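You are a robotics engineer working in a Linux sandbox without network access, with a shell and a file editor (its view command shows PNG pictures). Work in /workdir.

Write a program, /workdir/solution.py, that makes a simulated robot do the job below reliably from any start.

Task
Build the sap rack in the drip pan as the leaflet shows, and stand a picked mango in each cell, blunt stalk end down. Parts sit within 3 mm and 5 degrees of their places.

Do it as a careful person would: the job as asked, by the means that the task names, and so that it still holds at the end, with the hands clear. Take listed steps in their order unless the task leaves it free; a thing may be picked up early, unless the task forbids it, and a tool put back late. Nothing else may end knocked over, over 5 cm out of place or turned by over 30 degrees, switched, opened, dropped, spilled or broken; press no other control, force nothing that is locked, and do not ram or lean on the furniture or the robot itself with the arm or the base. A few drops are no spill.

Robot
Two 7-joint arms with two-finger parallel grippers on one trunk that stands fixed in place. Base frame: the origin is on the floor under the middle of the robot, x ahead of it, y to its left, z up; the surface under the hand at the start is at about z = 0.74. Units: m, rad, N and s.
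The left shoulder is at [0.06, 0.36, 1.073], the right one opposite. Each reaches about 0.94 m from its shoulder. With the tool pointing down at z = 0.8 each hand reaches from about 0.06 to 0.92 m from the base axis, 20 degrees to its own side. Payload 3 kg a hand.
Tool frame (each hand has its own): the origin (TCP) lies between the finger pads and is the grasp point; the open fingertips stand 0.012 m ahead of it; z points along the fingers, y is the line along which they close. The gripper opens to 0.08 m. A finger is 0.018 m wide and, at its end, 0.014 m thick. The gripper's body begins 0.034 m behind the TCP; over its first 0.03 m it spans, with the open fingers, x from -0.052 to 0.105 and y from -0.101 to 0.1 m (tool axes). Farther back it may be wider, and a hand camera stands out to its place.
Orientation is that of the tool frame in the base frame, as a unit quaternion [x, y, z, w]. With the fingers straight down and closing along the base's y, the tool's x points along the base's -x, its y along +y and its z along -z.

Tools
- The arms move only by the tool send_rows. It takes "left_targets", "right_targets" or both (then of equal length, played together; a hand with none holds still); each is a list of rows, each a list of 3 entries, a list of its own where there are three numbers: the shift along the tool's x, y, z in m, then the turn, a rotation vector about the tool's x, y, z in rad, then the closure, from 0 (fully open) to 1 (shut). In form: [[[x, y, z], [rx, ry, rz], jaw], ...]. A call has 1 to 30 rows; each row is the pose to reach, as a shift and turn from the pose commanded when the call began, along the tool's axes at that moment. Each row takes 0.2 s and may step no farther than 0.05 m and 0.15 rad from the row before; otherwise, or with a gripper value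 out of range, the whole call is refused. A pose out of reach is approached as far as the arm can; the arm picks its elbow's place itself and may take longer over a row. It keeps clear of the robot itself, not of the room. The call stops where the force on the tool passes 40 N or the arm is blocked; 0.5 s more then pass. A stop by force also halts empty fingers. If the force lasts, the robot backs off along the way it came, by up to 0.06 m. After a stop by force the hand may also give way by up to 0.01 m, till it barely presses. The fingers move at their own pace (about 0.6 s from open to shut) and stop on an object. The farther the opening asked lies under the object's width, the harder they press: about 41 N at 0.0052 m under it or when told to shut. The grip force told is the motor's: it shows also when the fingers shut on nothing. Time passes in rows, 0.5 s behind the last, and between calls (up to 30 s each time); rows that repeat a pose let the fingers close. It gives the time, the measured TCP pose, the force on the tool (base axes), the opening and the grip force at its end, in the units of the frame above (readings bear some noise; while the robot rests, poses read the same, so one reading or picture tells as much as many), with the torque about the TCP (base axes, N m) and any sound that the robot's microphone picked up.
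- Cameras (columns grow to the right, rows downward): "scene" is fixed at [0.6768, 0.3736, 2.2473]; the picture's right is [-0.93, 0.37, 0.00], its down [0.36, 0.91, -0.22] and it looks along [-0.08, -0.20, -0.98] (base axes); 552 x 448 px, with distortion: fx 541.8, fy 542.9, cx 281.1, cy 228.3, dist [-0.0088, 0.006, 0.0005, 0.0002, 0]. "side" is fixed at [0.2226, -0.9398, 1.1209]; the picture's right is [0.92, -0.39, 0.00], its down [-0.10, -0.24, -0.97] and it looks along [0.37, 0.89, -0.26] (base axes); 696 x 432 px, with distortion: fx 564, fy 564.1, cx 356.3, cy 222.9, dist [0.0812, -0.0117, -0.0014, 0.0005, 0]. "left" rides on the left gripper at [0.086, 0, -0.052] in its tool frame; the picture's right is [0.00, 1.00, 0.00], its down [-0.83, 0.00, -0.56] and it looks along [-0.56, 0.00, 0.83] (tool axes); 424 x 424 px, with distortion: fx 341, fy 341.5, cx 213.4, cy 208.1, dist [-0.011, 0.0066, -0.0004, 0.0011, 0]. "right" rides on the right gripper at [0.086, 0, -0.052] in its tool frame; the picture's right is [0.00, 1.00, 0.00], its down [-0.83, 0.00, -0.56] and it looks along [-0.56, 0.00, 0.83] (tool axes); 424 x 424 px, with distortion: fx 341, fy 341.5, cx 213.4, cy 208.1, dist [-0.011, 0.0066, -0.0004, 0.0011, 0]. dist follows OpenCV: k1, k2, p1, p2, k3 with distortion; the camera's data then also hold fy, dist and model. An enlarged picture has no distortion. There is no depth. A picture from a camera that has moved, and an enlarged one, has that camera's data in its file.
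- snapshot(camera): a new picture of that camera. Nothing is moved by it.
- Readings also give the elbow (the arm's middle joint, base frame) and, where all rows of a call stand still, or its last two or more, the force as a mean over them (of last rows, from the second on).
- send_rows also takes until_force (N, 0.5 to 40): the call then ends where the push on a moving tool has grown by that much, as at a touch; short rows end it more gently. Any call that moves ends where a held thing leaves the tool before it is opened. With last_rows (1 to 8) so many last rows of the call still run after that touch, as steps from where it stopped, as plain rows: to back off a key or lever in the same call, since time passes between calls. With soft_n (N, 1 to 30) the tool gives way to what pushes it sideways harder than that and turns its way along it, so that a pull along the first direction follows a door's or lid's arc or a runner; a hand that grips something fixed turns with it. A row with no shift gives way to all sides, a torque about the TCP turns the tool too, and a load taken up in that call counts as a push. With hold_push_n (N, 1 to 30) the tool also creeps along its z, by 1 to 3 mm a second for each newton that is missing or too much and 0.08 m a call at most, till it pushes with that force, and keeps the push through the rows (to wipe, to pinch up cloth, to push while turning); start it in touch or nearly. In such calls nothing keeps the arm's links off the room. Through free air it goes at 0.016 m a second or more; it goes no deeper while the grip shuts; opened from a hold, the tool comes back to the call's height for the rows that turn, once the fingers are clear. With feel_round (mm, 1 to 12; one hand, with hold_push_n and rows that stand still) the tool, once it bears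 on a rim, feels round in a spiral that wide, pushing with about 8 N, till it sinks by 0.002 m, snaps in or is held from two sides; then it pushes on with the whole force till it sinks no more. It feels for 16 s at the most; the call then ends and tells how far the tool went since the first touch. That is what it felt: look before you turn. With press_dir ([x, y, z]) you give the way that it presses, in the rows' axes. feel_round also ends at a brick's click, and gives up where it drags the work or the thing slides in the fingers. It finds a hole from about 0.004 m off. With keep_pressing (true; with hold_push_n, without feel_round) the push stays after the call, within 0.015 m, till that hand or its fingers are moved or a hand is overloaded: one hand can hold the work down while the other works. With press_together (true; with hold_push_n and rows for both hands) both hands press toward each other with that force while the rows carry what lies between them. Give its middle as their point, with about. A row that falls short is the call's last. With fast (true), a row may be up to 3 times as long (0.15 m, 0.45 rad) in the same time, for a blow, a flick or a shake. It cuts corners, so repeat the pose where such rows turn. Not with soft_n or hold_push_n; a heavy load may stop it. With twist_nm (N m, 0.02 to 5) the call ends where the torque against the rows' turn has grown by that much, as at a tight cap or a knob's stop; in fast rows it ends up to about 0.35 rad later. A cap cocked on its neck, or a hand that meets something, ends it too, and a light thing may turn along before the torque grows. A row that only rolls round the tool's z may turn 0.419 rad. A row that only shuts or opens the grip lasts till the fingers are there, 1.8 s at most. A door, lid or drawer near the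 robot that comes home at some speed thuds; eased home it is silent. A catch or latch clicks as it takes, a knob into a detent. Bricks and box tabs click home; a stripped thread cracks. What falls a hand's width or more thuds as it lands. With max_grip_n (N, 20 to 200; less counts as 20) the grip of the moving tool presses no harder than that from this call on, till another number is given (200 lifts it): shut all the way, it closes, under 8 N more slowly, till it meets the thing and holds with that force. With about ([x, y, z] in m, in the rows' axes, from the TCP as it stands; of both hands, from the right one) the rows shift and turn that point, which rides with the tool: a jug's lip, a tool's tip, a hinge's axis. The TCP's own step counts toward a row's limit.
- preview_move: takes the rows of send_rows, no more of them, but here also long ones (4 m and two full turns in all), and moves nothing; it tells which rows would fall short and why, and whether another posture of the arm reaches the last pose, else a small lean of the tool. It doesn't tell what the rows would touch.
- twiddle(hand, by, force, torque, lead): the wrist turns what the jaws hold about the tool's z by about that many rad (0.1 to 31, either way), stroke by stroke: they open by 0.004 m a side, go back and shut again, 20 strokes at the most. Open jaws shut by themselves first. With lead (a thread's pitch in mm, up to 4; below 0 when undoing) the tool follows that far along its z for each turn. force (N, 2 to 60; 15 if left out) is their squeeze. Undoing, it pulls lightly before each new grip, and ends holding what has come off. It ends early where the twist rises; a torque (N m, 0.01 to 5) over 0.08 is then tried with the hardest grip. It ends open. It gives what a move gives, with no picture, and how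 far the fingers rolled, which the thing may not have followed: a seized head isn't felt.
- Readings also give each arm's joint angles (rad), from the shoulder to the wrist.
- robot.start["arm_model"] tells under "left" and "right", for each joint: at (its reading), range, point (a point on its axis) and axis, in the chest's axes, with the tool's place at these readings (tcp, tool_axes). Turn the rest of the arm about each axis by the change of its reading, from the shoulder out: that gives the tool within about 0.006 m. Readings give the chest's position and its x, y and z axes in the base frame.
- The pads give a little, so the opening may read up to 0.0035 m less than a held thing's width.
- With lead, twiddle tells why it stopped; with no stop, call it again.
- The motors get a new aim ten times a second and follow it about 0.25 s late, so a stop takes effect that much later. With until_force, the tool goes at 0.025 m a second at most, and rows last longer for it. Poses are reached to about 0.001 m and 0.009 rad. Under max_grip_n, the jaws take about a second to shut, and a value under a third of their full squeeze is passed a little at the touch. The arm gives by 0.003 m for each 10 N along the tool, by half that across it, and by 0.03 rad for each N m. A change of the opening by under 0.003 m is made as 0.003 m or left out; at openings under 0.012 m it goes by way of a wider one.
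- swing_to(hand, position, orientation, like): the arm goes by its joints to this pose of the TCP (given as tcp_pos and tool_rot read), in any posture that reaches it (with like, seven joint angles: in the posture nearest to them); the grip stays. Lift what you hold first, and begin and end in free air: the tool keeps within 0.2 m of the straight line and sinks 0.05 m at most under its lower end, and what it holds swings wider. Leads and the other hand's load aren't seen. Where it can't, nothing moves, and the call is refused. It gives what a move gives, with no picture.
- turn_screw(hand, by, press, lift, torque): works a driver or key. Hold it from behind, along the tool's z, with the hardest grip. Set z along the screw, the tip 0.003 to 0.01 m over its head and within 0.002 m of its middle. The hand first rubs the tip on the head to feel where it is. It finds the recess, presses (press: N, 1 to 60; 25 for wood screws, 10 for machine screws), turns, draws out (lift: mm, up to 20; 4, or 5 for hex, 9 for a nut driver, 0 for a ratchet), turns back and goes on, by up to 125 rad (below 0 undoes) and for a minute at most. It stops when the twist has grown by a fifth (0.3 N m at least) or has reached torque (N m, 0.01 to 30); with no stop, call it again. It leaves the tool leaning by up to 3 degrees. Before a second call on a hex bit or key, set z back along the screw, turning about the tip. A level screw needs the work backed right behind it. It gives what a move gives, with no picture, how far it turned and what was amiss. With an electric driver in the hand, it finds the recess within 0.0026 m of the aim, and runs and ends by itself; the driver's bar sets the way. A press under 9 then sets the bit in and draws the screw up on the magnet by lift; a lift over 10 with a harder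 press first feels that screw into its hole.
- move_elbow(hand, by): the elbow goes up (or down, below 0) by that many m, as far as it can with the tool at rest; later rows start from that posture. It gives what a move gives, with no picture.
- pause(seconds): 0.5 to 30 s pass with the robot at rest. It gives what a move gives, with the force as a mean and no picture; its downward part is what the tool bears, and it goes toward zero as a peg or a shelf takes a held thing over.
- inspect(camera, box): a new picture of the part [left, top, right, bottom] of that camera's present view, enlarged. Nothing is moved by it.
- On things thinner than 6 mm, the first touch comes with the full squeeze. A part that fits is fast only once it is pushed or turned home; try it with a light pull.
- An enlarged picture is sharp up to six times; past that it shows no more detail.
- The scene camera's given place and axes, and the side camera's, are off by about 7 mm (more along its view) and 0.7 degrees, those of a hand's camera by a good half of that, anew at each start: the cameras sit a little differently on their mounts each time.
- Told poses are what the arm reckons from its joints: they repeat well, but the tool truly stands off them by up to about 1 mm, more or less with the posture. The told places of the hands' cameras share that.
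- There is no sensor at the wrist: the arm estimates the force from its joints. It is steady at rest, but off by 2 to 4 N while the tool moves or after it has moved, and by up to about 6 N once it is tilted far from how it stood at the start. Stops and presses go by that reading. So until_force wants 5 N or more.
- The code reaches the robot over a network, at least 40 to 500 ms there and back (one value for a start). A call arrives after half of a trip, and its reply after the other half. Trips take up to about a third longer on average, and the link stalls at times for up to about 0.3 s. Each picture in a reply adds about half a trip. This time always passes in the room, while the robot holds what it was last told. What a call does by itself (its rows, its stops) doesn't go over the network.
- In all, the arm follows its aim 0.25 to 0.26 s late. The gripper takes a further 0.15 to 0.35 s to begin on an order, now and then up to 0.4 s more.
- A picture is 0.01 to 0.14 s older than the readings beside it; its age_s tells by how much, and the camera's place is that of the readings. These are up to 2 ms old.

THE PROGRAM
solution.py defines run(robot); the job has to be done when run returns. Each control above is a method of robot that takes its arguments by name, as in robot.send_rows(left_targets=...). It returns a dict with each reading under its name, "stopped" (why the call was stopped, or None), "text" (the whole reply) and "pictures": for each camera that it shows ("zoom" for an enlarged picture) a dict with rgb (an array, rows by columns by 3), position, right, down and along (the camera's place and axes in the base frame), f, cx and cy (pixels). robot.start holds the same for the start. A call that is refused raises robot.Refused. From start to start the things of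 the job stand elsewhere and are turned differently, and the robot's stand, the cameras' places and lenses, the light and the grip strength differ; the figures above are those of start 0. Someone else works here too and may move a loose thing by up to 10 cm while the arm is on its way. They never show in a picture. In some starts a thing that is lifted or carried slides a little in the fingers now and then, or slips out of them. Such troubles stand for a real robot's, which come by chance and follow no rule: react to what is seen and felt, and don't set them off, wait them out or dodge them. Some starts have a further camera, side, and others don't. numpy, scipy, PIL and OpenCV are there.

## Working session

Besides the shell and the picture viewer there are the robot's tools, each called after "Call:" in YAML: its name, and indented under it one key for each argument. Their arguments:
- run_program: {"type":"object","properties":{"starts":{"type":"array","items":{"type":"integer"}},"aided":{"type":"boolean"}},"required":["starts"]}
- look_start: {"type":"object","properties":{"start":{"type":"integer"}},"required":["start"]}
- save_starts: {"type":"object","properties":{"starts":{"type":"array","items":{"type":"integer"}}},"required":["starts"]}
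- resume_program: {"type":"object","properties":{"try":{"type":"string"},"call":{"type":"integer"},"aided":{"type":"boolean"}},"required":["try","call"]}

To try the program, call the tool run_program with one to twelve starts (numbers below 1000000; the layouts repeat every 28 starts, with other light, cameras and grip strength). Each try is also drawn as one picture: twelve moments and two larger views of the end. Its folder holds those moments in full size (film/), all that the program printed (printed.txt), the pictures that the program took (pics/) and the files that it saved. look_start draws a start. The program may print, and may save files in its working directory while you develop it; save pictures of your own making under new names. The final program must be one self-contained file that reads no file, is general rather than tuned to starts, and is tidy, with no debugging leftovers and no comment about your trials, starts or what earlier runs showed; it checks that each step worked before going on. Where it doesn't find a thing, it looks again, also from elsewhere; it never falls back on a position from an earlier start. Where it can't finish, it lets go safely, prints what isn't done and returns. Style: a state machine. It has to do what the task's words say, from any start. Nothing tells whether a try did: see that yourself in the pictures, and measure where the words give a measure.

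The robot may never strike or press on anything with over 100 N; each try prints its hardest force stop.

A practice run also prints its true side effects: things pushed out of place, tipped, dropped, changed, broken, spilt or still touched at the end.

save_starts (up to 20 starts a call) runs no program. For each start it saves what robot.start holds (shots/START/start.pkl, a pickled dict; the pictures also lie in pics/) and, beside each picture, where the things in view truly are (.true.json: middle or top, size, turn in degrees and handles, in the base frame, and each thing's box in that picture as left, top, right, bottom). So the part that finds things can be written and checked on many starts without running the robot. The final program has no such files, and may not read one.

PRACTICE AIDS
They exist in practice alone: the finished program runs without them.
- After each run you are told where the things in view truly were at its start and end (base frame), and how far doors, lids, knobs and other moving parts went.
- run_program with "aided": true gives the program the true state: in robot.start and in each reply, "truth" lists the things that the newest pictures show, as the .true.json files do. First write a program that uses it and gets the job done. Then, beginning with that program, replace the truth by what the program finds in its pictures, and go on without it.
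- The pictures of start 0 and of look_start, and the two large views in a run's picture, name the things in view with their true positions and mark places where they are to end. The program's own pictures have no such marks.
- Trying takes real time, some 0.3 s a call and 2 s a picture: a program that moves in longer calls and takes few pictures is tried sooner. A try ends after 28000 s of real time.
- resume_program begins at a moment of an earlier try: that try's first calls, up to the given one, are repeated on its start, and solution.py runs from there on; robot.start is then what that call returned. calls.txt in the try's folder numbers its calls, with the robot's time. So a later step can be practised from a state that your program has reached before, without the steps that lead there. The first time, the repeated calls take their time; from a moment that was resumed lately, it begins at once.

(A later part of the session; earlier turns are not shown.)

```bash
cd /workdir; cat src/e_room.py
```

```text
# ---------------------------------------------------------------- planning

HOVER = 0.13
MEETING_PLACE = shift(0.48, 0, TABLE + 0.32)
AWKWARD = 7.0       # costs of plans
NO_WAY = 50.0


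@dataclass
class Grip:
    """The tool's pose in a thing's frame, how wide the thing is there, and the fingers' play round it."""
    frame: np.ndarray
    width: float
    play: float
    cost: float = 0.0
    askew: np.ndarray = None    # the pose in which the fingers come down, if closing them turns the thing

    def on(self, body, height=0.0):
        """The tool's pose on the thing, or drawn up so far from it without scraping a flat part's sides."""
        if self.askew is not None:
            return shift(z=height) @ body.pose @ self.askew
        tool = body.pose @ self.frame
        return shift(*height * unit(UP - tool[2, 1] * tool[:3, 1])) @ tool


@dataclass
class Goal:
    """Where a thing is to go: a pose on a base (None: the table), and which seat of the rack that is."""
    base: Body
    frame: np.ndarray
    seat: int = None
    cost: float = 0.0

    @property
    def pose(self):
        return self.frame if self.base is None else self.base.pose @ self.frame

    @property
    def resting(self):
        """The thing's pose once it has been let go."""
        return self.pose if self.base else lying_mango(*self.frame[:2, 3], heading(self.frame), self.frame[2, 2] < 0)


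@dataclass
class Plan:
    """An arm takes a thing by a grip and brings it to a goal, if it has one."""
    arm: Arm
    body: Body
    grip: Grip
    goal: Goal
    over_thing: np.ndarray      # the postures above the two ends
    over_goal: np.ndarray
    cost: float


def across_mango(x, lean, flip, under, yaw, roll):
    """The tool's pose with the fingers on both sides of a mango, and the mango's width between them."""
    frame = (shift(x * MM) @ turn(z=5 * DEG) @ turn(x=under) @ turn(z=yaw * DEG) @ turn(x=roll * DEG)
             @ shift(z=0.3 * abs(roll) * MM) @ turn(y=-lean * DEG) @ POINT_DOWN @ turn(z=flip))
    skin = apply(inverse(frame), MANGO.pieces[0][0].points)
    between = skin[(abs(skin[:, ::2] - (0, MM)) < (9 * MM, 8 * MM)).all(axis=1), 1]
    return frame @ shift(y=(between.min() + between.max()) / 2), np.ptp(between)


def mango_grip(x, lean, flip, under, yaw=0, roll=0):
    """Fingers that come down askew turn a mango half way into line. Taken near its tip, it swings or slides."""
    frame, width = across_mango(x, lean, flip, under, yaw / 2, roll)
    askew, breadth = across_mango(x, lean, flip, under, yaw, roll)
    return Grip(frame, width, breadth - width + 12 * MM, (x / 15) ** 4 / 2 + (yaw / 14) ** 2 + abs(roll) / 6, askew)


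@cache
def grips(kind, slanted=False):
    """The ways to hold a sort of thing. Slanted grips only serve to move it aside."""
    halves = (0, np.pi)
    if kind is ROD:     # the higher grips are for one that lies on the table
        return [Grip(turn(y=lean * DEG) @ shift(z=height) @ POINT_DOWN @ turn(z=flip), kind.thickness, 10 * MM,
                     abs(lean) / 8 + (height - kind.grip_height) / MM)
                for lean, height, flip in product(span(24, 12), (kind.grip_height, 6.6 * MM), halves)]
    if kind is not MANGO:
        stances = [(0, 0), (0, 12), (0, 24)]
        if slanted:
            stances += [(x, lean) for x in (20, 44) for lean in (12, 24, 36, 48, 60)]
        return [Grip(shift(side * x * MM, 0, kind.grip_height) @ turn(y=side * lean * DEG) @ POINT_DOWN
                     @ turn(z=flip), kind.thickness, 10 * MM, min(lean / 8, 2 + lean / 24))
                for (x, lean), side, flip in product(stances, (-1, 1), halves) if lean or side > 0]
    if slanted:
        ways = [mango_grip(*way) for way in product(
            (0, -16, -26), (-20, 0, 20, 38, 48), halves, halves, span(33, 11), (0, -10, 10, -18, 18))]
        return [way for way in ways if way.width + way.play < Arm.WIDE + 2 * MM]
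    stances = ((48, np.pi), (38, np.pi), (26, np.pi), (10, np.pi), (20, 0), (5, 0))
    return [replace(mango_grip(x, lean, flip, under), cost=cost)
            for (x, cost), (lean, flip), under in product(((-15, 0), (-19, 1.5)), stances, halves)]


@cache
def edge_grips(kind):
    """The ways to take a part that lies flat, off its middle and with the fingertips short of its lower face.

    An end plate is too wide for the hand, so one finger's corner goes into a deep slot.
    """
    if kind is PLATE:
        stances = [(17 + 3.7 * np.cos(2 * lean * DEG) * np.sign(lean), lean, 3.7 * abs(np.sin(2 * lean * DEG)))
                   for lean in (45, -45, 32, -32)]
    elif kind is RAIL:
        stances = [(x, lean, 4.2) for x in (52, 88, 35, 110) for lean in (20, 0)]
    else:
        stances = [(49, 20, 4.2), (40, 0, 4.2), (29, 20, 4.2), (20, 0, 4.2)]
    width = (35 if kind is PLATE else 36) * MM
    return [Grip(turn(z=face) @ shift(side * x * MM, (2.5 - depth) * MM, width / 2) @ turn(x=-90 * DEG)
                 @ turn(y=side * lean * DEG) @ shift(-np.sign(side * lean) * 9 * MM, 0, 12.2 * MM) @ POINT_DOWN
                 @ turn(z=flip), width, 10 * MM, rank / 2)
            for (rank, (x, lean, depth)), side, face, flip in product(enumerate(stances), (-1, 1), *[(0, np.pi)] * 2)]


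class Room:
    """The things on the table, and the ways of the arms among them."""

    def __init__(self, arms, bodies=()):
        self.arms, self.bodies = arms, list(bodies)

    def all(self, kind):
        return [body for body in self.bodies if body.kind is kind]

    @property
    def pan(self):
        return self.all(PAN)[0]

    def add(self, body):
        self.bodies.append(body)
        if body.base:
            body.base.riders.append(body)

    def forget(self, body):
        body.rebase(None)
        self.bodies.remove(body)

    def missing(self, kind):
        return len(self.all(kind)) < len(kind.seats)

    def loose(self, kind):
        return [body for body in self.all(kind) if body.seat is None]

    def free_seats(self, kind):
        taken = [body.seat for body in self.all(kind)]
        return [seat for seat in range(len(kind.seats)) if seat not in taken]

    def steps_left(self):
        return [kind for kind in LEAFLET_ORDER if self.free_seats(kind)]

    def locked(self, kind):
        """Whether parts of a later step are in, so that those of this kind can no longer be moved."""
        return any(body.seat is not None for later in LEAFLET_ORDER[LEAFLET_ORDER.index(kind) + 1:-1]
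                   for body in self.all(later))

    def seat_goals(self, kind, seats):
        """The ways round that a thing can sit. A mango set across the one diagonal of its cell slumps."""
        return [Goal(self.pan, spun(kind.seats[seat], angle * DEG), seat, 5 * ramp(abs(angle % 180 - 135), 48, 10))
                for seat in seats for angle in range(0, 360, 15 if kind is MANGO else 180)]

    def store_of(self, kind):
        return next(body for body in self.bodies if kind in dict(STORES.get(body.kind, ())))

    def empty_slots(self, kind):
        """The frames in its store that could take a part of this kind."""
        store = self.store_of(kind)
        slabs = self.slabs(without=store)
        return [frame for meant, frame in STORES[store.kind] if (meant is ROD) == (kind is ROD)
                and distances(apply(store.pose @ frame, kind.balls[:, :3]), 0, slabs) > 6 * MM]

    def slabs(self, without=None, on=None):
        """The bulk of what is on the table, or of an arm's load."""
        bodies = on.riders if on else [body for body in self.bodies if body.base not in self.arms]
        return [piece for body in bodies if body is not without for piece in body.slabs]

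    def rate(self, arm, tools, openings, slabs):
        """The cost of coming straight down to each tool pose (inf: no way), and the posture above it."""
        tools, shut = np.array(tools), hand_balls(0, arm.side)
        balls = shut + np.multiply.outer(openings, hand_balls(1, arm.side) - shut)
        centres = np.einsum("nij,nkj->nki", tools[:, :3, :3], balls[..., :3]) + tools[:, None, :3, 3]
        wrists = tools[:, :3, 3] - 0.21 * tools[:, :3, 2]
        usable = np.linalg.norm(wrists - arm.shoulder, axis=1) < 0.83
        room = np.full(len(tools), 0.02)
        for rise in (0, 0.012, 0.025, 0.04, 0.06):
            room[usable] = np.minimum(room[usable], distances(centres[usable] + rise * UP, shut[:, 3], slabs))
            usable &= room > 0.5 * MM
        costs, postures = np.full(len(tools), np.inf), np.zeros((len(tools), 7))
        if usable.any():
            low, low_cost = arm.chain.solve(tools[usable])
            high, high_cost = arm.chain.follow(shift(z=HOVER) @ tools[usable], low)
            apart = np.min([distances(*arm.links(low), slabs),
                            distances(*arm.balls(low, arm.WIDE), arm.other.parked, floor=0),
                            distances(*arm.balls(high, arm.WIDE), arm.other.parked)], axis=0)
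            costs[usable] = (np.maximum(low_cost, high_cost) + arm.reluctance(high)
                             + 6 * ramp(room[usable], 6 * MM, 0) ** 2
                             + np.where(apart > 0.01, 4 * ramp(apart, 0.05, 0.01), np.inf))
            postures[usable] = high
        return costs, postures

    def plan(self, body, goals):
        """The easiest way to bring the thing to one of the goals, or None."""
        if not goals:
            return None
        slabs, best = self.slabs(without=body), None
        held = isinstance(body.base, Arm)
        if held:
            ways = [Grip(inverse(body.frame), body.base.opening, 10 * MM)]
        else:
            ways = grips(body.kind, slanted=goals[0].seat is None)
        for arm in [body.base] if held else self.arms:
            costs, over_thing = np.zeros(1), [None]
            if not held:
                costs, over_thing = self.rate(arm, [way.on(body) for way in ways],
                                              [way.width + way.play for way in ways], slabs)
            costs += [way.cost for way in ways]
            pairs = [(i, goal) for i in np.argsort(costs)[:16] if np.isfinite(costs[i]) for goal in goals]
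            if not pairs:
                continue
            totals, over_goal = self.rate(arm, [goal.pose @ ways[i].frame for i, goal in pairs],
                                          [ways[i].width + 7 * MM for i, _ in pairs], slabs)
            totals += [costs[i] + goal.cost for i, goal in pairs]
            k = totals.argmin()
            if totals[k] < (best.cost if best else np.inf):
                i, goal = pairs[k]
                best = Plan(arm, body, ways[i], goal, over_thing[i], over_goal[k], totals[k])
        return best

    def foreseen(self, kind, filled=()):
        """The room once the steps before this kind's are done and these of its seats are filled."""
        later = Room(self.arms, [b for b in self.bodies if b.kind not in LEAFLET_ORDER or b.seat is not None])
        for earlier in LEAFLET_ORDER[:LEAFLET_ORDER.index(kind)]:
            later.bodies += [Body(earlier, earlier.seats[seat], self.pan) for seat in self.free_seats(earlier)]
        later.bodies += [Body(kind, kind.seats[seat], self.pan) for seat in filled]
        return later

    def cost_to_seat(self, body, seats, filled=()):
        plan = self.foreseen(body.kind, filled).plan(body, self.seat_goals(body.kind, seats))
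        return plan.cost if plan else NO_WAY

    def next_move(self, kind):
        """Plan to fill the next seat from one end of the rack, with a thing that the later seats can spare."""
        loose, free = self.loose(kind), self.free_seats(kind)
        first = ([body for body in loose if body.base in self.arms]
                 or [body for body in loose if body.base is self.pan] or loose)
        options = []
        for seats in [free, free[::-1]][:len(free)]:
            plans = [self.plan(body, self.seat_goals(kind, seats[:1])) if body in first else None for body in loose]
            costs = [[plan.cost if plan else NO_WAY * (1 if body in first else 10)
                      for body, plan in zip(loose, plans)]]
            costs += [[min(self.cost_to_seat(body, [seats[i]], seats[:i]), 2 * AWKWARD) for body in loose]
                      for i in range(1, len(loose))]
            rows, columns = linear_sum_assignment(costs)
            options.append((np.array(costs)[rows, columns].sum(), loose[columns[0]], plans[columns[0]], seats[:1]))
        _, body, plan, seats = min(options, key=lambda option: option[0])
        if plan is None:
            return next(filter(None, (self.detour(other, seats) for other in [body] + first)), None)
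        return plan.cost > AWKWARD and self.detour(body, seats, plan.cost) or plan

    def free_spots(self, body):
        """Places on the table with room for a thing; the best come first."""
        back = self.all(LEAFLET)[0].pose[0, 3]
        spots = grid(back - np.arange(0.16, 0.5, 0.08), self.pan.pose[1, 3] + span(0.48, 0.08), [TABLE + 0.05])
        room = distances(spots[:, None], 0, self.slabs(without=body), floor=0)
        merit = np.minimum(room, 0.14) - 0.1 * np.linalg.norm(spots - body.pose[:3, 3], axis=1)
        return spots[[i for i in np.argsort(-merit) if room[i] > 0.09][:15], :2]

    def spare_places(self, body):
        """The empty slots of its store or, for a mango, free spots on the table."""
        if body.kind is not MANGO:
            return [Goal(self.store_of(body.kind), spun(frame, angle)) for frame in self.empty_slots(body.kind)
                    for angle in (0, np.pi)]
        attitude = turn(x=np.pi * (body.pose[2, 2] < 0))
        if body.base in self.arms:      # the hand stays upright, however the mango has turned in it
            tool = inverse(body.frame)
            lean = np.clip(np.arcsin(tool[0, 2]), -20 * DEG, 20 * DEG)
            attitude = shift(tool[0, 3]) @ turn(y=-lean) @ POINT_DOWN @ turn(z=np.pi * (tool[0, 0] > 0)) @ body.frame
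        return [Goal(None, lying_mango(x, y, np.arctan2(y - arm.shoulder[1], x), False) @ attitude)
                for x, y in self.free_spots(body) for arm in self.arms]

    def detour(self, body, seats, least=NO_WAY):
        """Plan to put a thing down at a place from where it gets to one of the seats at less than this cost."""
        best = None
        for goal in self.spare_places(body):
            plan = self.plan(body, [goal])
            onward = plan and self.cost_to_seat(Body(body.kind, goal.resting), seats)
            if plan and plan.cost + onward < least:
                best, least = plan, plan.cost + onward
                if onward < AWKWARD / 2:
                    break
        return best

    def rescue(self, body):
        """Plan to take a fallen part: by its faces to its seat or its store or, failing that, by its edges."""
        due = self.free_seats(body.kind) if body.kind is self.steps_left()[0] else []
        plan = self.plan(body, self.seat_goals(body.kind, due)) or self.plan(body, self.spare_places(body))
        ways, plans = edge_grips(body.kind), []
        for arm in self.arms:
            costs, postures = self.rate(arm, [way.on(body, 2.5 * MM) for way in ways],
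                                        [way.width + way.play for way in ways], self.slabs(without=body))
            plans += [Plan(arm, body, way, None, posture, None, cost + way.cost)
                      for way, posture, cost in zip(ways, postures, costs) if np.isfinite(cost)]
        return plan or min(plans, key=lambda plan: plan.cost, default=None)

    def second_grip(self, body):
        """The best grip for the free hand on a held part, clear of the hand that holds it."""
        giver, ways = body.base, grips(body.kind, slanted=True)
        held, free = hand_balls(giver.opening + 0.01, giver.side), hand_balls(0.025, -giver.side)
        rooms = np.array([min(clearance((apply(body.frame @ way.frame @ shift(z=-back), free[:, :3]), free[:, 3]),
                                        (held[:, :3], held[:, 3])) for back in (0, 0.02, 0.05)) for way in ways])
        costs = [way.cost for way in ways] + 8 * ramp(rooms, 0.02, 0.005) + np.where(rooms > 0.005, 0, np.inf)
        if not np.isfinite(costs.min()):
            raise Setback(f"the other hand has no room to take the {body.kind.name}")
        return ways[costs.argmin()]

    def meet(self, body, grip):
        """Bring a held part into free air, and the other hand up to it, ready to take it by this grip."""
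        giver, taker = body.base, body.base.other
        places = np.array([MEETING_PLACE @ turn(z=yaw) @ turn(y=pitch) @ turn(x=roll) for yaw, pitch, roll
                           in grid(range(0, 360, 30), (-30, 0, 30), (-75, -45, -15, 15, 45, 75)) * DEG])
        giving, costs = giver.chain.solve(places @ inverse(body.frame))
        taking, near_cost = taker.chain.solve(places @ grip.frame)
        waiting, far_cost = taker.chain.follow(places @ grip.frame @ shift(z=-HOVER), taking)
        costs += np.maximum(near_cost, far_cost) + giver.reluctance(giving) + taker.reluctance(waiting)
        for i in [i for i in np.argsort(costs) if np.isfinite(costs[i])]:
            postures = giving[i:i + 1], np.array([taking[i], waiting[i]])
            balls = giver.balls(postures[0], giver.opening, giver.load()), taker.balls(postures[1], taker.opening)
            if min(*clearance(balls[0], taker.links(postures[1])), *clearance(balls[1], giver.links(postures[0])),
                   *distances(*balls[0], self.slabs()), *distances(*balls[1], self.slabs())) > 0.05:
                self.travel(giver, giving[i])
                self.travel(taker, waiting[i])
                return
        raise Setback(f"the hands can't meet to pass the {body.kind.name}")

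    def route(self, arm, posture):
        """The postures by which the arm gets to this one, over whatever stands in the way."""
        slabs, load, chain = self.slabs() + self.slabs(on=arm.other), arm.load(), arm.chain

        def room(start, end):
            return distances(*arm.balls(np.linspace(start, end, 40), arm.opening, load), slabs).min()

        ends = np.array([arm.joints, posture])
        least = min(0.034, *(room(end, end) for end in ends)) - 4 * MM
        for wanted, (rise, back) in product((0.06, least) if load else (least,),
                                            ((0, 0), (0.06, 0), (0.12, 0.04), (0.2, 0.1), (0.3, 0.2))):
            up, over = ends if not rise else np.clip(
                chain.follow(shift(-back, 0, rise) @ chain.forward(ends)[0], ends)[0],
                chain.low + 0.15, chain.high - 0.15)
            legs = [(a, b, needed) for a, b, needed in ((ends[0], up, least), (up, over, wanted), (over, posture, least))
                    if abs(b - a).max() > 0.02]
            if all(room(a, b) > needed for a, b, needed in legs):
                return [stop for a, b, _ in legs for stop in np.linspace(a, b, int(abs(b - a).max() / 1.5) + 2)[1:]]
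        raise NoWay(f"the {arm.name} arm has no clear way")

    def travel(self, arm, posture):
        try:
            for stop in self.route(arm, posture):
                arm.swing(stop)
        except Setback:
            arm.grudges.append((posture, 2 * AWKWARD))
            raise

    def visit(self, arm, tools, costs=0.0, obstacles=()):
        """Take the arm to the easiest of the tool poses. Gives whether any could be reached."""
        postures, strain = arm.chain.solve(np.array(tools))
        balls = arm.balls(postures, arm.opening, arm.load())
        room = np.minimum(distances(*balls, self.slabs() + self.slabs(on=arm.other)),
                          distances(*balls, arm.other.bulk(arm.other.joints) + list(obstacles)))
        costs = (costs + strain + 0.2 * abs(postures - arm.joints).max(axis=1)
                 + np.where(room > 0.03, 2 * ramp(room, 0.08, 0.03), np.inf))
        for _ in range(3):
            best = (costs + arm.reluctance(postures)).argmin()
            if not np.isfinite(costs[best]):
                break
            try:
                self.travel(arm, postures[best])
                return True
            except NoWay:
                costs[best] = np.inf
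        return False

    def watch(self, holder, point):
        """Bring the other camera to where it sees the holder's load from the side, down to this point."""
        arm, tools, costs = holder.other, [], []
        lowered = holder.chain.follow((shift(z=-HOVER) @ holder.pose)[None], holder.joints[None])[0][0]
        centres, radii = holder.links(np.array([holder.joints, lowered]))
        for bearing, dip, roll in product(range(0, 360, 15), (15, 30, 45), range(0, 360, 90)):
            camera = turn(z=bearing * DEG) @ turn(x=-(90 + dip) * DEG) @ turn(z=roll * DEG)
            squareness = abs(camera[:3, 2] @ holder.pose[:3, 1])
            tool = arm.aim(camera @ inverse(arm.mount), point + HOVER / 3 * UP, 0.38)
            sight = np.linspace(point + HOVER / 2 * UP, (tool @ arm.mount)[:3, 3], 8)
            if squareness > 0.45 and (np.linalg.norm(sight[:, None, None] - centres, axis=-1) > radii + 0.04).all():
                tools.append(tool)
                costs.append(8 * (1 - squareness))
        arm.set_opening(arm.WIDE)
        return bool(tools) and self.visit(arm, tools, np.array(costs), holder.bulk(lowered))

    def overlook(self, arm, body, side=0):
        """Bring the camera over a long thing, or to one side of it, so that it lies across the picture."""
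        tools, costs = [], []
        for roll, lean in product((-120, -90, -60, 60, 90, 120), (30, 20, 10) if side else (0,)):
            sway = -side * lean * DEG - np.sign(roll) * 28 * DEG * abs(side)
            rotation = turn(z=heading(body.pose)) @ turn(x=sway) @ turn(z=roll * DEG) @ POINT_DOWN
            tools.append(arm.aim(rotation, body.pose[:3, 3] + 0.06 * UP, 0.34 if side else 0.3))
            costs.append(-lean / 10)
        return self.visit(arm, tools, np.array(costs))

    def park(self, arm):
        if gap(arm.pose, arm.chain.forward(arm.rest[None])[0][0])[0] > 0.01:
            self.travel(arm, arm.rest)
```

```bash
cd /workdir; cat src/a_head.py src/b_shapes.py
```

```text
"""Build the sap rack in the drip pan and stand a mango in each cell, stalk end down.

The hand cameras measure everything by fitting edge models of the parts to their
pictures. A state machine (Job) takes the parts in the leaflet's order: end plates,
bearer rods, side rails, dividers, mangoes.

Lengths are in metres, except in the drawings of the parts, which are in millimetres.
A pose is a 4 x 4 matrix.
"""
from contextlib import suppress
from copy import copy
from dataclasses import dataclass, replace
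from enum import Enum, auto
from functools import cache
from itertools import product

import cv2
import numpy as np
from scipy.interpolate import CubicSpline
from scipy.optimize import linear_sum_assignment
from scipy.spatial.transform import Rotation

MM = 1e-3
DEG = np.pi / 180
TABLE = 0.74
UP = np.array([0.0, 0.0, 1.0])


# ---------------------------------------------------------------- poses

def pose(rotation=np.eye(3), position=(0, 0, 0)):
    result = np.eye(4)
    result[:3, :3], result[:3, 3] = rotation, position
    return result


def shift(x=0.0, y=0.0, z=0.0):
    return pose(position=(x, y, z))


def turn(x=0.0, y=0.0, z=0.0):
    return pose(Rotation.from_rotvec([x, y, z]).as_matrix())


def level(x, y, z, yaw):
    return shift(x, y, z) @ turn(z=yaw)


def spun(frame, angle):
    """The pose turned about the vertical through its origin."""
    return pose((turn(z=angle) @ frame)[:3, :3], frame[:3, 3])


def inverse(frame):
    return pose(frame[:3, :3].T, -frame[:3, :3].T @ frame[:3, 3])


def from_vector(vector):
    """The pose of a shift and a rotation vector."""
    return shift(*vector[:3]) @ turn(*vector[3:])


def to_vector(frame):
    return np.r_[frame[:3, 3], Rotation.from_matrix(frame[:3, :3]).as_rotvec()]


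def gap(first, second):
    """Distance and angle between two poses."""
    vector = to_vector(inverse(first) @ second)
    return np.linalg.norm(vector[:3]), np.linalg.norm(vector[3:])


def apply(frame, points):
    return np.asarray(points) @ frame[:3, :3].T + frame[:3, 3]


def heading(frame):
    return np.arctan2(frame[1, 0], frame[0, 0])


def unit(vectors):
    return vectors / np.maximum(np.linalg.norm(vectors, axis=-1, keepdims=True), 1e-12)


def ramp(values, zero, one):
    return np.clip((values - zero) / (one - zero), 0, 1)


def grid(*axes):
    return np.array(list(product(*axes)), float)


def span(half, step):
    return np.arange(-round(half / step), round(half / step) + 1) * step


POINT_DOWN = turn(y=np.pi)
HALF_TURN = turn(z=np.pi)


# ---------------------------------------------------------------- drawings of the parts

class Shape:
    """Points on the edges of a one-coloured thing, and the blocks that hide what is behind it.

    A sample is a point, the edge's direction and the normals on both its sides. One
    without a direction lies on a smooth surface and shows only on the outline. The `inner`
    samples have the thing's own colour on both sides, however it is seen.
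    """

    def __init__(self, colour, samples, blocks=(), inner=()):
        self.outer = np.arange(len(samples) + len(inner)) < len(samples)
        samples = np.array([*samples, *inner], float).reshape(-1, 4, 3)
        self.colour = colour
        self.points, self.along = samples[:, 0] * MM, samples[:, 1]
        self.normals = samples[:, 2:]
        self.smooth = ~self.along.any(axis=1)
        self.blocks = np.array(blocks, float).reshape(-1, 3, 2) * MM

    def facing(self, eye):
        """Points, directions, outward normals and outline flags of the edges turned to the eye."""
        sight = unit(eye - self.points)
        front = np.einsum("nkj,nj->nk", self.normals, sight) > 0
        outline = front[:, 0] != front[:, 1]
        keep = outline | (front[:, 0] & ~self.smooth)
        outward = self.normals[keep].sum(axis=1)
        along = np.where(self.smooth[keep, None], unit(np.cross(outward, sight[keep])),
                         self.along[keep])
        return self.points[keep], along, outward, (outline & self.outer)[keep]


def edge(start, end, first, second):
    start, end = np.array(start, float), np.array(end, float)
    count = int(np.clip(round(np.linalg.norm(end - start) / 2.5), 1, 50))
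    return [(start + (end - start) * (i + 0.5) / count, unit(end - start), first, second)
            for i in range(count)]


def prism(profile, near, far):
    """Edge samples of an anticlockwise x-z profile drawn out along y."""
    corners = np.array(profile, float)
    sides = unit(np.roll(corners, -1, axis=0) - corners)
    normals = [(dz, 0, -dx) for dx, dz in sides]
    samples = []
    for i, ((x, z), (x2, z2)) in enumerate(zip(corners, np.roll(corners, -1, axis=0))):
        samples += edge((x, near, z), (x2, near, z2), normals[i], (0, -1, 0))
        samples += edge((x, far, z), (x2, far, z2), normals[i], (0, 1, 0))
        if sides[i - 1, 0] * sides[i, 1] > sides[i - 1, 1] * sides[i, 0]:
            samples += edge((x, near, z), (x, far, z), normals[i], normals[i - 1])
    return samples


def block_edges(x0, x1, y0, y1, z0, z1):
    return prism([(x0, z0), (x1, z0), (x1, z1), (x0, z1)], y0, y1)


def lathe(stations, radii, centres=0.0, flatness=1.0, around=32):
    """Smooth samples of a body of elliptic sections along x."""
    angle = np.linspace(0, 2 * np.pi, around, endpoint=False)
    stations, radii, centres = (np.broadcast_to(v, np.shape(stations))[:, None]
                                for v in (stations, radii, centres))
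    skin = np.stack([stations + 0 * angle, centres + radii * np.cos(angle),
                     flatness * radii * np.sin(angle)], axis=-1)
    normal = unit(np.cross(np.roll(skin, -1, 1) - np.roll(skin, 1, 1), np.gradient(skin, axis=0)))
    pairs = [(skin, np.roll(skin, 1, 1), normal, np.roll(normal, 1, 1)),
             (skin[1:], skin[:-1], normal[1:], normal[:-1])]
    return [sample for a, b, first, second in pairs
            for sample in np.stack([(a + b) / 2, 0 * a, first, second], axis=2).reshape(-1, 4, 3)]


def slotted(colour, half, height, top=(), bottom=()):
    """A 5 mm plate with chamfered slots (place, width, depth); the origin is under its middle."""
    profile, cuts = [(-half, 0)], []
    for x, width, depth in sorted(bottom):
        a, b = x - width / 2, x + width / 2
        profile += [(a - 2, 0), (a, 2), (a, depth), (b, depth), (b, 2), (b + 2, 0)]
        cuts.append((a, b, depth, height))
    profile += [(half, 0), (half, height)]
    for x, width, depth in sorted(top, reverse=True):
        a, b, foot = x - width / 2, x + width / 2, height - depth
        profile += [(b + 2, height), (b, height - 2), (b, foot),
                    (a, foot), (a, height - 2), (a - 2, height)]
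        cuts.append((a, b, 0, foot))
    profile.append((-half, height))
    blocks, x = [], -half
    for a, b, z0, z1 in sorted(cuts):
        blocks += [(x, a, -2.5, 2.5, 0, height), (a, b, -2.5, 2.5, z0, z1)]
        x = b
    blocks.append((x, half, -2.5, 2.5, 0, height))
    return Shape(colour, prism(profile, -2.5, 2.5), blocks)


def rod_shape():
    samples = lathe(np.linspace(-140, 140, 57), 3.85, around=24)
    for side in (-1, 1):
        samples += lathe(np.array([143.5, 145.5])[::side] * side, 7, around=24)
        for x, face in ((142.5, -1), (146.5, 1)):
            for angle in np.linspace(0, 2 * np.pi, 36, endpoint=False):
                c, s = np.cos(angle), np.sin(angle)
                samples.append(((side * x, 7 * c, 7 * s), (0, -s, c), (0, c, s), (side * face, 0, 0)))
    return Shape("steel", samples, [(-146, 146, -2.9, 2.9, -2.9, 2.9),
                                   (-146.5, -142.5, -5, 5, -5, 5), (142.5, 146.5, -5, 5, -5, 5)])


def mango_shape(squash=1.0):
    """A mango; its x points to the stalk, and a grip squashes it along y."""
    widths = [0, 6.1, 12.1, 17.6, 22.1, 25.4, 27.3, 28.1, 27.3, 24.0, 17.8, 9.5, 0]
    angle = np.linspace(0.04, np.pi - 0.04, 48)
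    stations = -59.1 * np.cos(angle)
    radii = CubicSpline(np.linspace(0, np.pi, len(widths)), widths)(angle)
    centres = np.polyval([-1.62, 2.19, -6.03, 0, 1.5], stations / 55)
    return Shape("green", lathe(stations, squash * radii, squash * centres, 0.862 / squash, around=40),
                 [(-48, 52, -14, 6, -8, 8), (-28, 42, -17, 17, -13, 13), (-8, 28, -22, 24, -9, 9),
                  (-8, 28, -10, 12, -20, 20)])


def pan_shapes():
    samples, blocks = [], []
    for x in (-138, 138):
        samples += prism([(x + 2.9, 3), (x + 10, 3), (x + 10, 26), (x + 4.9, 26), (x + 2.9, 24)], -53, 53)
        samples += prism([(x - 10, 3), (x - 2.9, 3), (x - 2.9, 24), (x - 4.9, 26), (x - 10, 26)], -53, 53)
        stops = [(x - 10, x + 10, 53, 58.7, 3, 21.5), (x - 10, x + 10, -58.7, -53, 3, 21.5)]
        samples += [sample for stop in stops for sample in block_edges(*stop)]
        blocks += stops + [(x + 2.9, x + 10, -53, 53, 3, 26), (x - 10, x - 2.9, -53, 53, 3, 26)]
    tops = [sample for sample in samples if sample[0][2] > 8]
    outside = [abs(abs(x) - 138) > 9.9 or abs(y) > 58.6 for (x, y, _), *_ in tops]
    sockets = Shape("dark", [sample for sample, outer in zip(tops, outside) if outer], blocks,
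                    [sample for sample, outer in zip(tops, outside) if not outer])
    rim, inner_rim, walls = [], [], []
    for side in (-1, 1):
        for out, along, far, half in (((side, 0, 0), (0, 1, 0), 164.7, 65.8), ((0, side, 0), (1, 0, 0), 65.8, 164.7)):
            out, along = np.array(out), np.array(along)
            ends = np.array([far * out + end * half * along + 16 * UP for end in (-1, 1)])
            rim += edge(*ends, 9 * UP, out - 9 * UP)
            inner_rim += edge(*ends - 2.4 * out, UP, -out)
            walls.append(np.sort([ends[0], ends[1] - 2.4 * out - 16 * UP], axis=0).T)
    return [sockets, Shape("grey", rim, walls, inner_rim)]


def finger_shape(opening):
    """The black pads as the hand's camera sees them, in the tool frame."""
    to_camera = np.array([1, 0, -0.6])
    samples, blocks = [], []
    for side in (-1, 1):
        y = opening / MM / 2
        for start, end, outward in (((8.7, 8.5, 9.18), (8.55, 2.2, 9.16), (1, 0, 1)),
                                    ((-8, 6.6, -6.5), (-8, 1.2, -6.5), (-1, 0, -1)),
                                    ((8.7, 9.47, 7), (8.67, 9.38, -4), (0, 1, 0))):
            a, b = ((np.add(p, (0, y, 0))) * (1, side, 1) for p in (start, end))
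            samples += [(a + (b - a) * f, unit(b - a), 9 * to_camera,
                         np.multiply(outward, (1, side, 1)) - 9 * to_camera)
                        for f in np.linspace(0, 1, 12)]
        blocks += [(-9.5, 9.5, *sorted((side * y, side * (y + 15.5))), -7.5, 11.5),
                   (-11, 11, *sorted((side * (y + 7), side * (y + 27))), -36, -7)]
    return Shape("dark", samples), Shape("dark", [], blocks)


HAND_BLOCKS = np.array([(-21, 21, -102, 102, -107, -33), (-54, -19, -18, 18, -82, -43),
                        (19, 112, -18, 18, -97, -45), (-46, 46, -46, 46, -290, -105)]).reshape(-1, 3, 2) * MM


def slab(x0, x1, y0, y1, z0, z1, frame=np.eye(4), rounding=0.0):
    """An obstacle: the frame of its middle, its half sizes and a radius all round."""
    low, high = np.array([x0, y0, z0]) * MM, np.array([x1, y1, z1]) * MM
    return frame @ shift(*(low + high) / 2), (high - low) / 2, rounding * MM


def ball(x, y, z, radius):
    return slab(x, x, y, y, z, z, rounding=radius)


@dataclass(eq=False)
class Kind:
    """What is known of a sort of thing, in its own frame."""
    name: str
    pieces: list                # (shape, pose) for the cameras
    slabs: list                 # its bulk, for keeping clear of it
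    seats: list = ()            # its places in the pan's frame
    entry: float = 0.0          # the height over its seat at which it first meets the rack
    way_in: list = ()           # the poses, from its seat, by which it gets there, if not straight down
    grip_height: float = 0.0    # where the fingers take it
    thickness: float = 5 * MM

    @property
    def corners(self):
        return np.concatenate([apply(frame, grid(*[(-h - radius, h + radius) for h in half]))
                               for frame, half, radius in self.slabs])

    @property
    def balls(self):
        """Centres and radii of balls that fill it."""
        rows = []
        for frame, half, radius in self.slabs:
            steps = [np.linspace(-h, h, int(2 * h / 0.025) + 2) if h > 0.008 else [0] for h in half]
            rows += [(*p, radius + half.min()) for p in apply(frame, grid(*steps))]
        return np.array(rows)


def whole(*shapes):
    return [(shape, np.eye(4)) for shape in shapes]


def tipped(aside, height, angle):
    """An end plate on one corner. Its groove leaves it hardly any play, so that corner feels for the end first."""
    return shift((52 + aside) * MM, 0, height * MM) @ turn(y=angle * DEG) @ shift(-52 * MM)


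FLOOR = 5 * MM
RACK_TOP = FLOOR + 95 * MM
CELL = 69 * MM
LEAFLET_LEAN = turn(x=-36 * DEG)

PLATE = Kind("end plate",
             whole(slotted("pale", 52, 95, top=[(-34.5, 6, 18), (-17, 9, 60), (17, 9, 60), (34.5, 6, 18)])),
             [slab(-52, 52, -2.5, 2.5, 0, 95)],
             [level(x * CELL, 0, FLOOR, 90 * DEG) for x in (-2, 2)],
             entry=23 * MM, grip_height=84 * MM,
             way_in=[tipped(-2.5, 26, 4), tipped(-2.5, 12.5, 4), tipped(1.2, 12.5, 4), tipped(1.2, 12.5, 0)])
ROD = Kind("bearer rod", whole(rod_shape()), [slab(-142.5, 142.5, 0, 0, 0, 0, rounding=4)],
           [shift(0, y * MM, FLOOR + 39 * MM) for y in (-17, 17)],
           entry=62 * MM, grip_height=2.5 * MM, thickness=8 * MM)
RAIL = Kind("side rail",
            whole(slotted("blue", 152, 36, top=[(x, 6, 18) for x in (-69, 0, 69)],
                          bottom=[(-138, 6, 18), (138, 6, 18)])),
            [slab(-152, 152, -2.5, 2.5, 0, 36)],
            [shift(0, y * CELL, RACK_TOP - 36 * MM) for y in (-0.5, 0.5)],
            entry=36 * MM, grip_height=28 * MM)
DIVIDER = Kind("cell divider", whole(slotted("orange", 52, 36, bottom=[(-34.5, 6, 18), (34.5, 6, 18)])),
               [slab(-52, 52, -2.5, 2.5, 0, 36)],
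               [level(x * CELL, 0, RACK_TOP - 36 * MM, 90 * DEG) for x in (-1, 0, 1)],
               entry=36 * MM, grip_height=28 * MM)
MANGO = Kind("mango", whole(mango_shape()),
             [ball(-46, -5, 0, 13.5), ball(-31, -1, 0, 20), ball(-12, 1, 0, 24.5),
              ball(10, 1.5, 0, 27), ball(31, 0, 0, 26)],
             [shift(x * CELL, 0, FLOOR + 98.5 * MM) @ turn(y=90 * DEG) for x in (-1.5, -0.5, 0.5, 1.5)],
             entry=62 * MM, thickness=51.8 * MM)
GRIPPED_MANGO = replace(MANGO, pieces=whole(mango_shape(squash=0.955)))
PAN = Kind("drip pan", whole(*pan_shapes()),
           [slab(-165, 165, -66, 66, 0, 3.5), slab(-165, 165, -66, -63, 0, 16), slab(-165, 165, 63, 66, 0, 16),
            slab(128, 165, -63, 63, 0, 26), slab(-165, -128, -63, 63, 0, 26)])
STAND = Kind("plate stand", [], [slab(-35, 35, -105, 105, 0, 8), slab(-28, -12, -105, 105, 0, 20),
                                 slab(12, 28, -105, 105, 0, 20)])
REST = Kind("rail rest", [], [slab(-116, -100, -82, 82, 0, 22), slab(100, 116, -82, 82, 0, 22),
                              slab(-116, 116, -11, 11, 0, 8)])
LEAFLET = Kind("leaflet",
               [(Shape("pale", [s for s in block_edges(-210, 210, 0, 1, 0, 328) if s[0][2] < 120]),
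                 LEAFLET_LEAN)],
               [slab(-210, 210, 0, 200, 0, 328, LEAFLET_LEAN, 3), slab(-1500, 1500, 215, 500, 0, 1500)])

PITCH = 42 * MM
STORES = {STAND: [(kind, shift(0, (i - 2) * PITCH, 8 * MM))
                  for i, kind in enumerate([PLATE] * 2 + [DIVIDER] * 3)],
          REST: [(kind, shift(0, (i - 1.5) * PITCH, 21 * MM if kind is ROD else 8 * MM))
                 for i, kind in enumerate([ROD] * 2 + [RAIL] * 2)]}
FIXTURES = [PAN, STAND, REST, LEAFLET]
FLAT_PARTS = [PLATE, RAIL, DIVIDER]
LEAFLET_ORDER = [PLATE, ROD, RAIL, DIVIDER, MANGO]


def lying_mango(x, y, yaw, flipped):
    return level(x, y, TABLE + 23.5 * MM, yaw) @ turn(y=-6.2 * DEG) @ turn(x=np.pi * flipped)


class Body:
    """A thing in the room. Its frame is its pose on its base: a body, an arm or none.

    `seat` is the number of its place in the rack, once it has been seen to sit there.
    """

    def __init__(self, kind, frame, base=None):
        self.kind, self.frame, self.base = kind, frame, base
        self.riders = []
        self.seat = None

    def rebase(self, base):
        place = self.pose
        if self.base is not None:
            self.base.riders.remove(self)
        self.base = base
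        if base is not None:
            base.riders.append(self)
        self.pose = place

    @property
    def pose(self):
        return self.frame if self.base is None else self.base.pose @ self.frame

    @pose.setter
    def pose(self, place):
        self.frame = place if self.base is None else inverse(self.base.pose) @ place

    def pieces(self, without=()):
        """Its shapes and those of the bodies that ride on it, in its own frame."""
        return self.kind.pieces + [(shape, rider.frame @ local) for rider in self.riders
                                   if rider not in without for shape, local in rider.kind.pieces]

    @property
    def corners(self):
        return np.concatenate([apply(body.pose, body.kind.corners) for body in [self] + self.riders])

    @property
    def slabs(self):
        return [(self.pose @ frame, half, rounding) for frame, half, rounding in self.kind.slabs]
```

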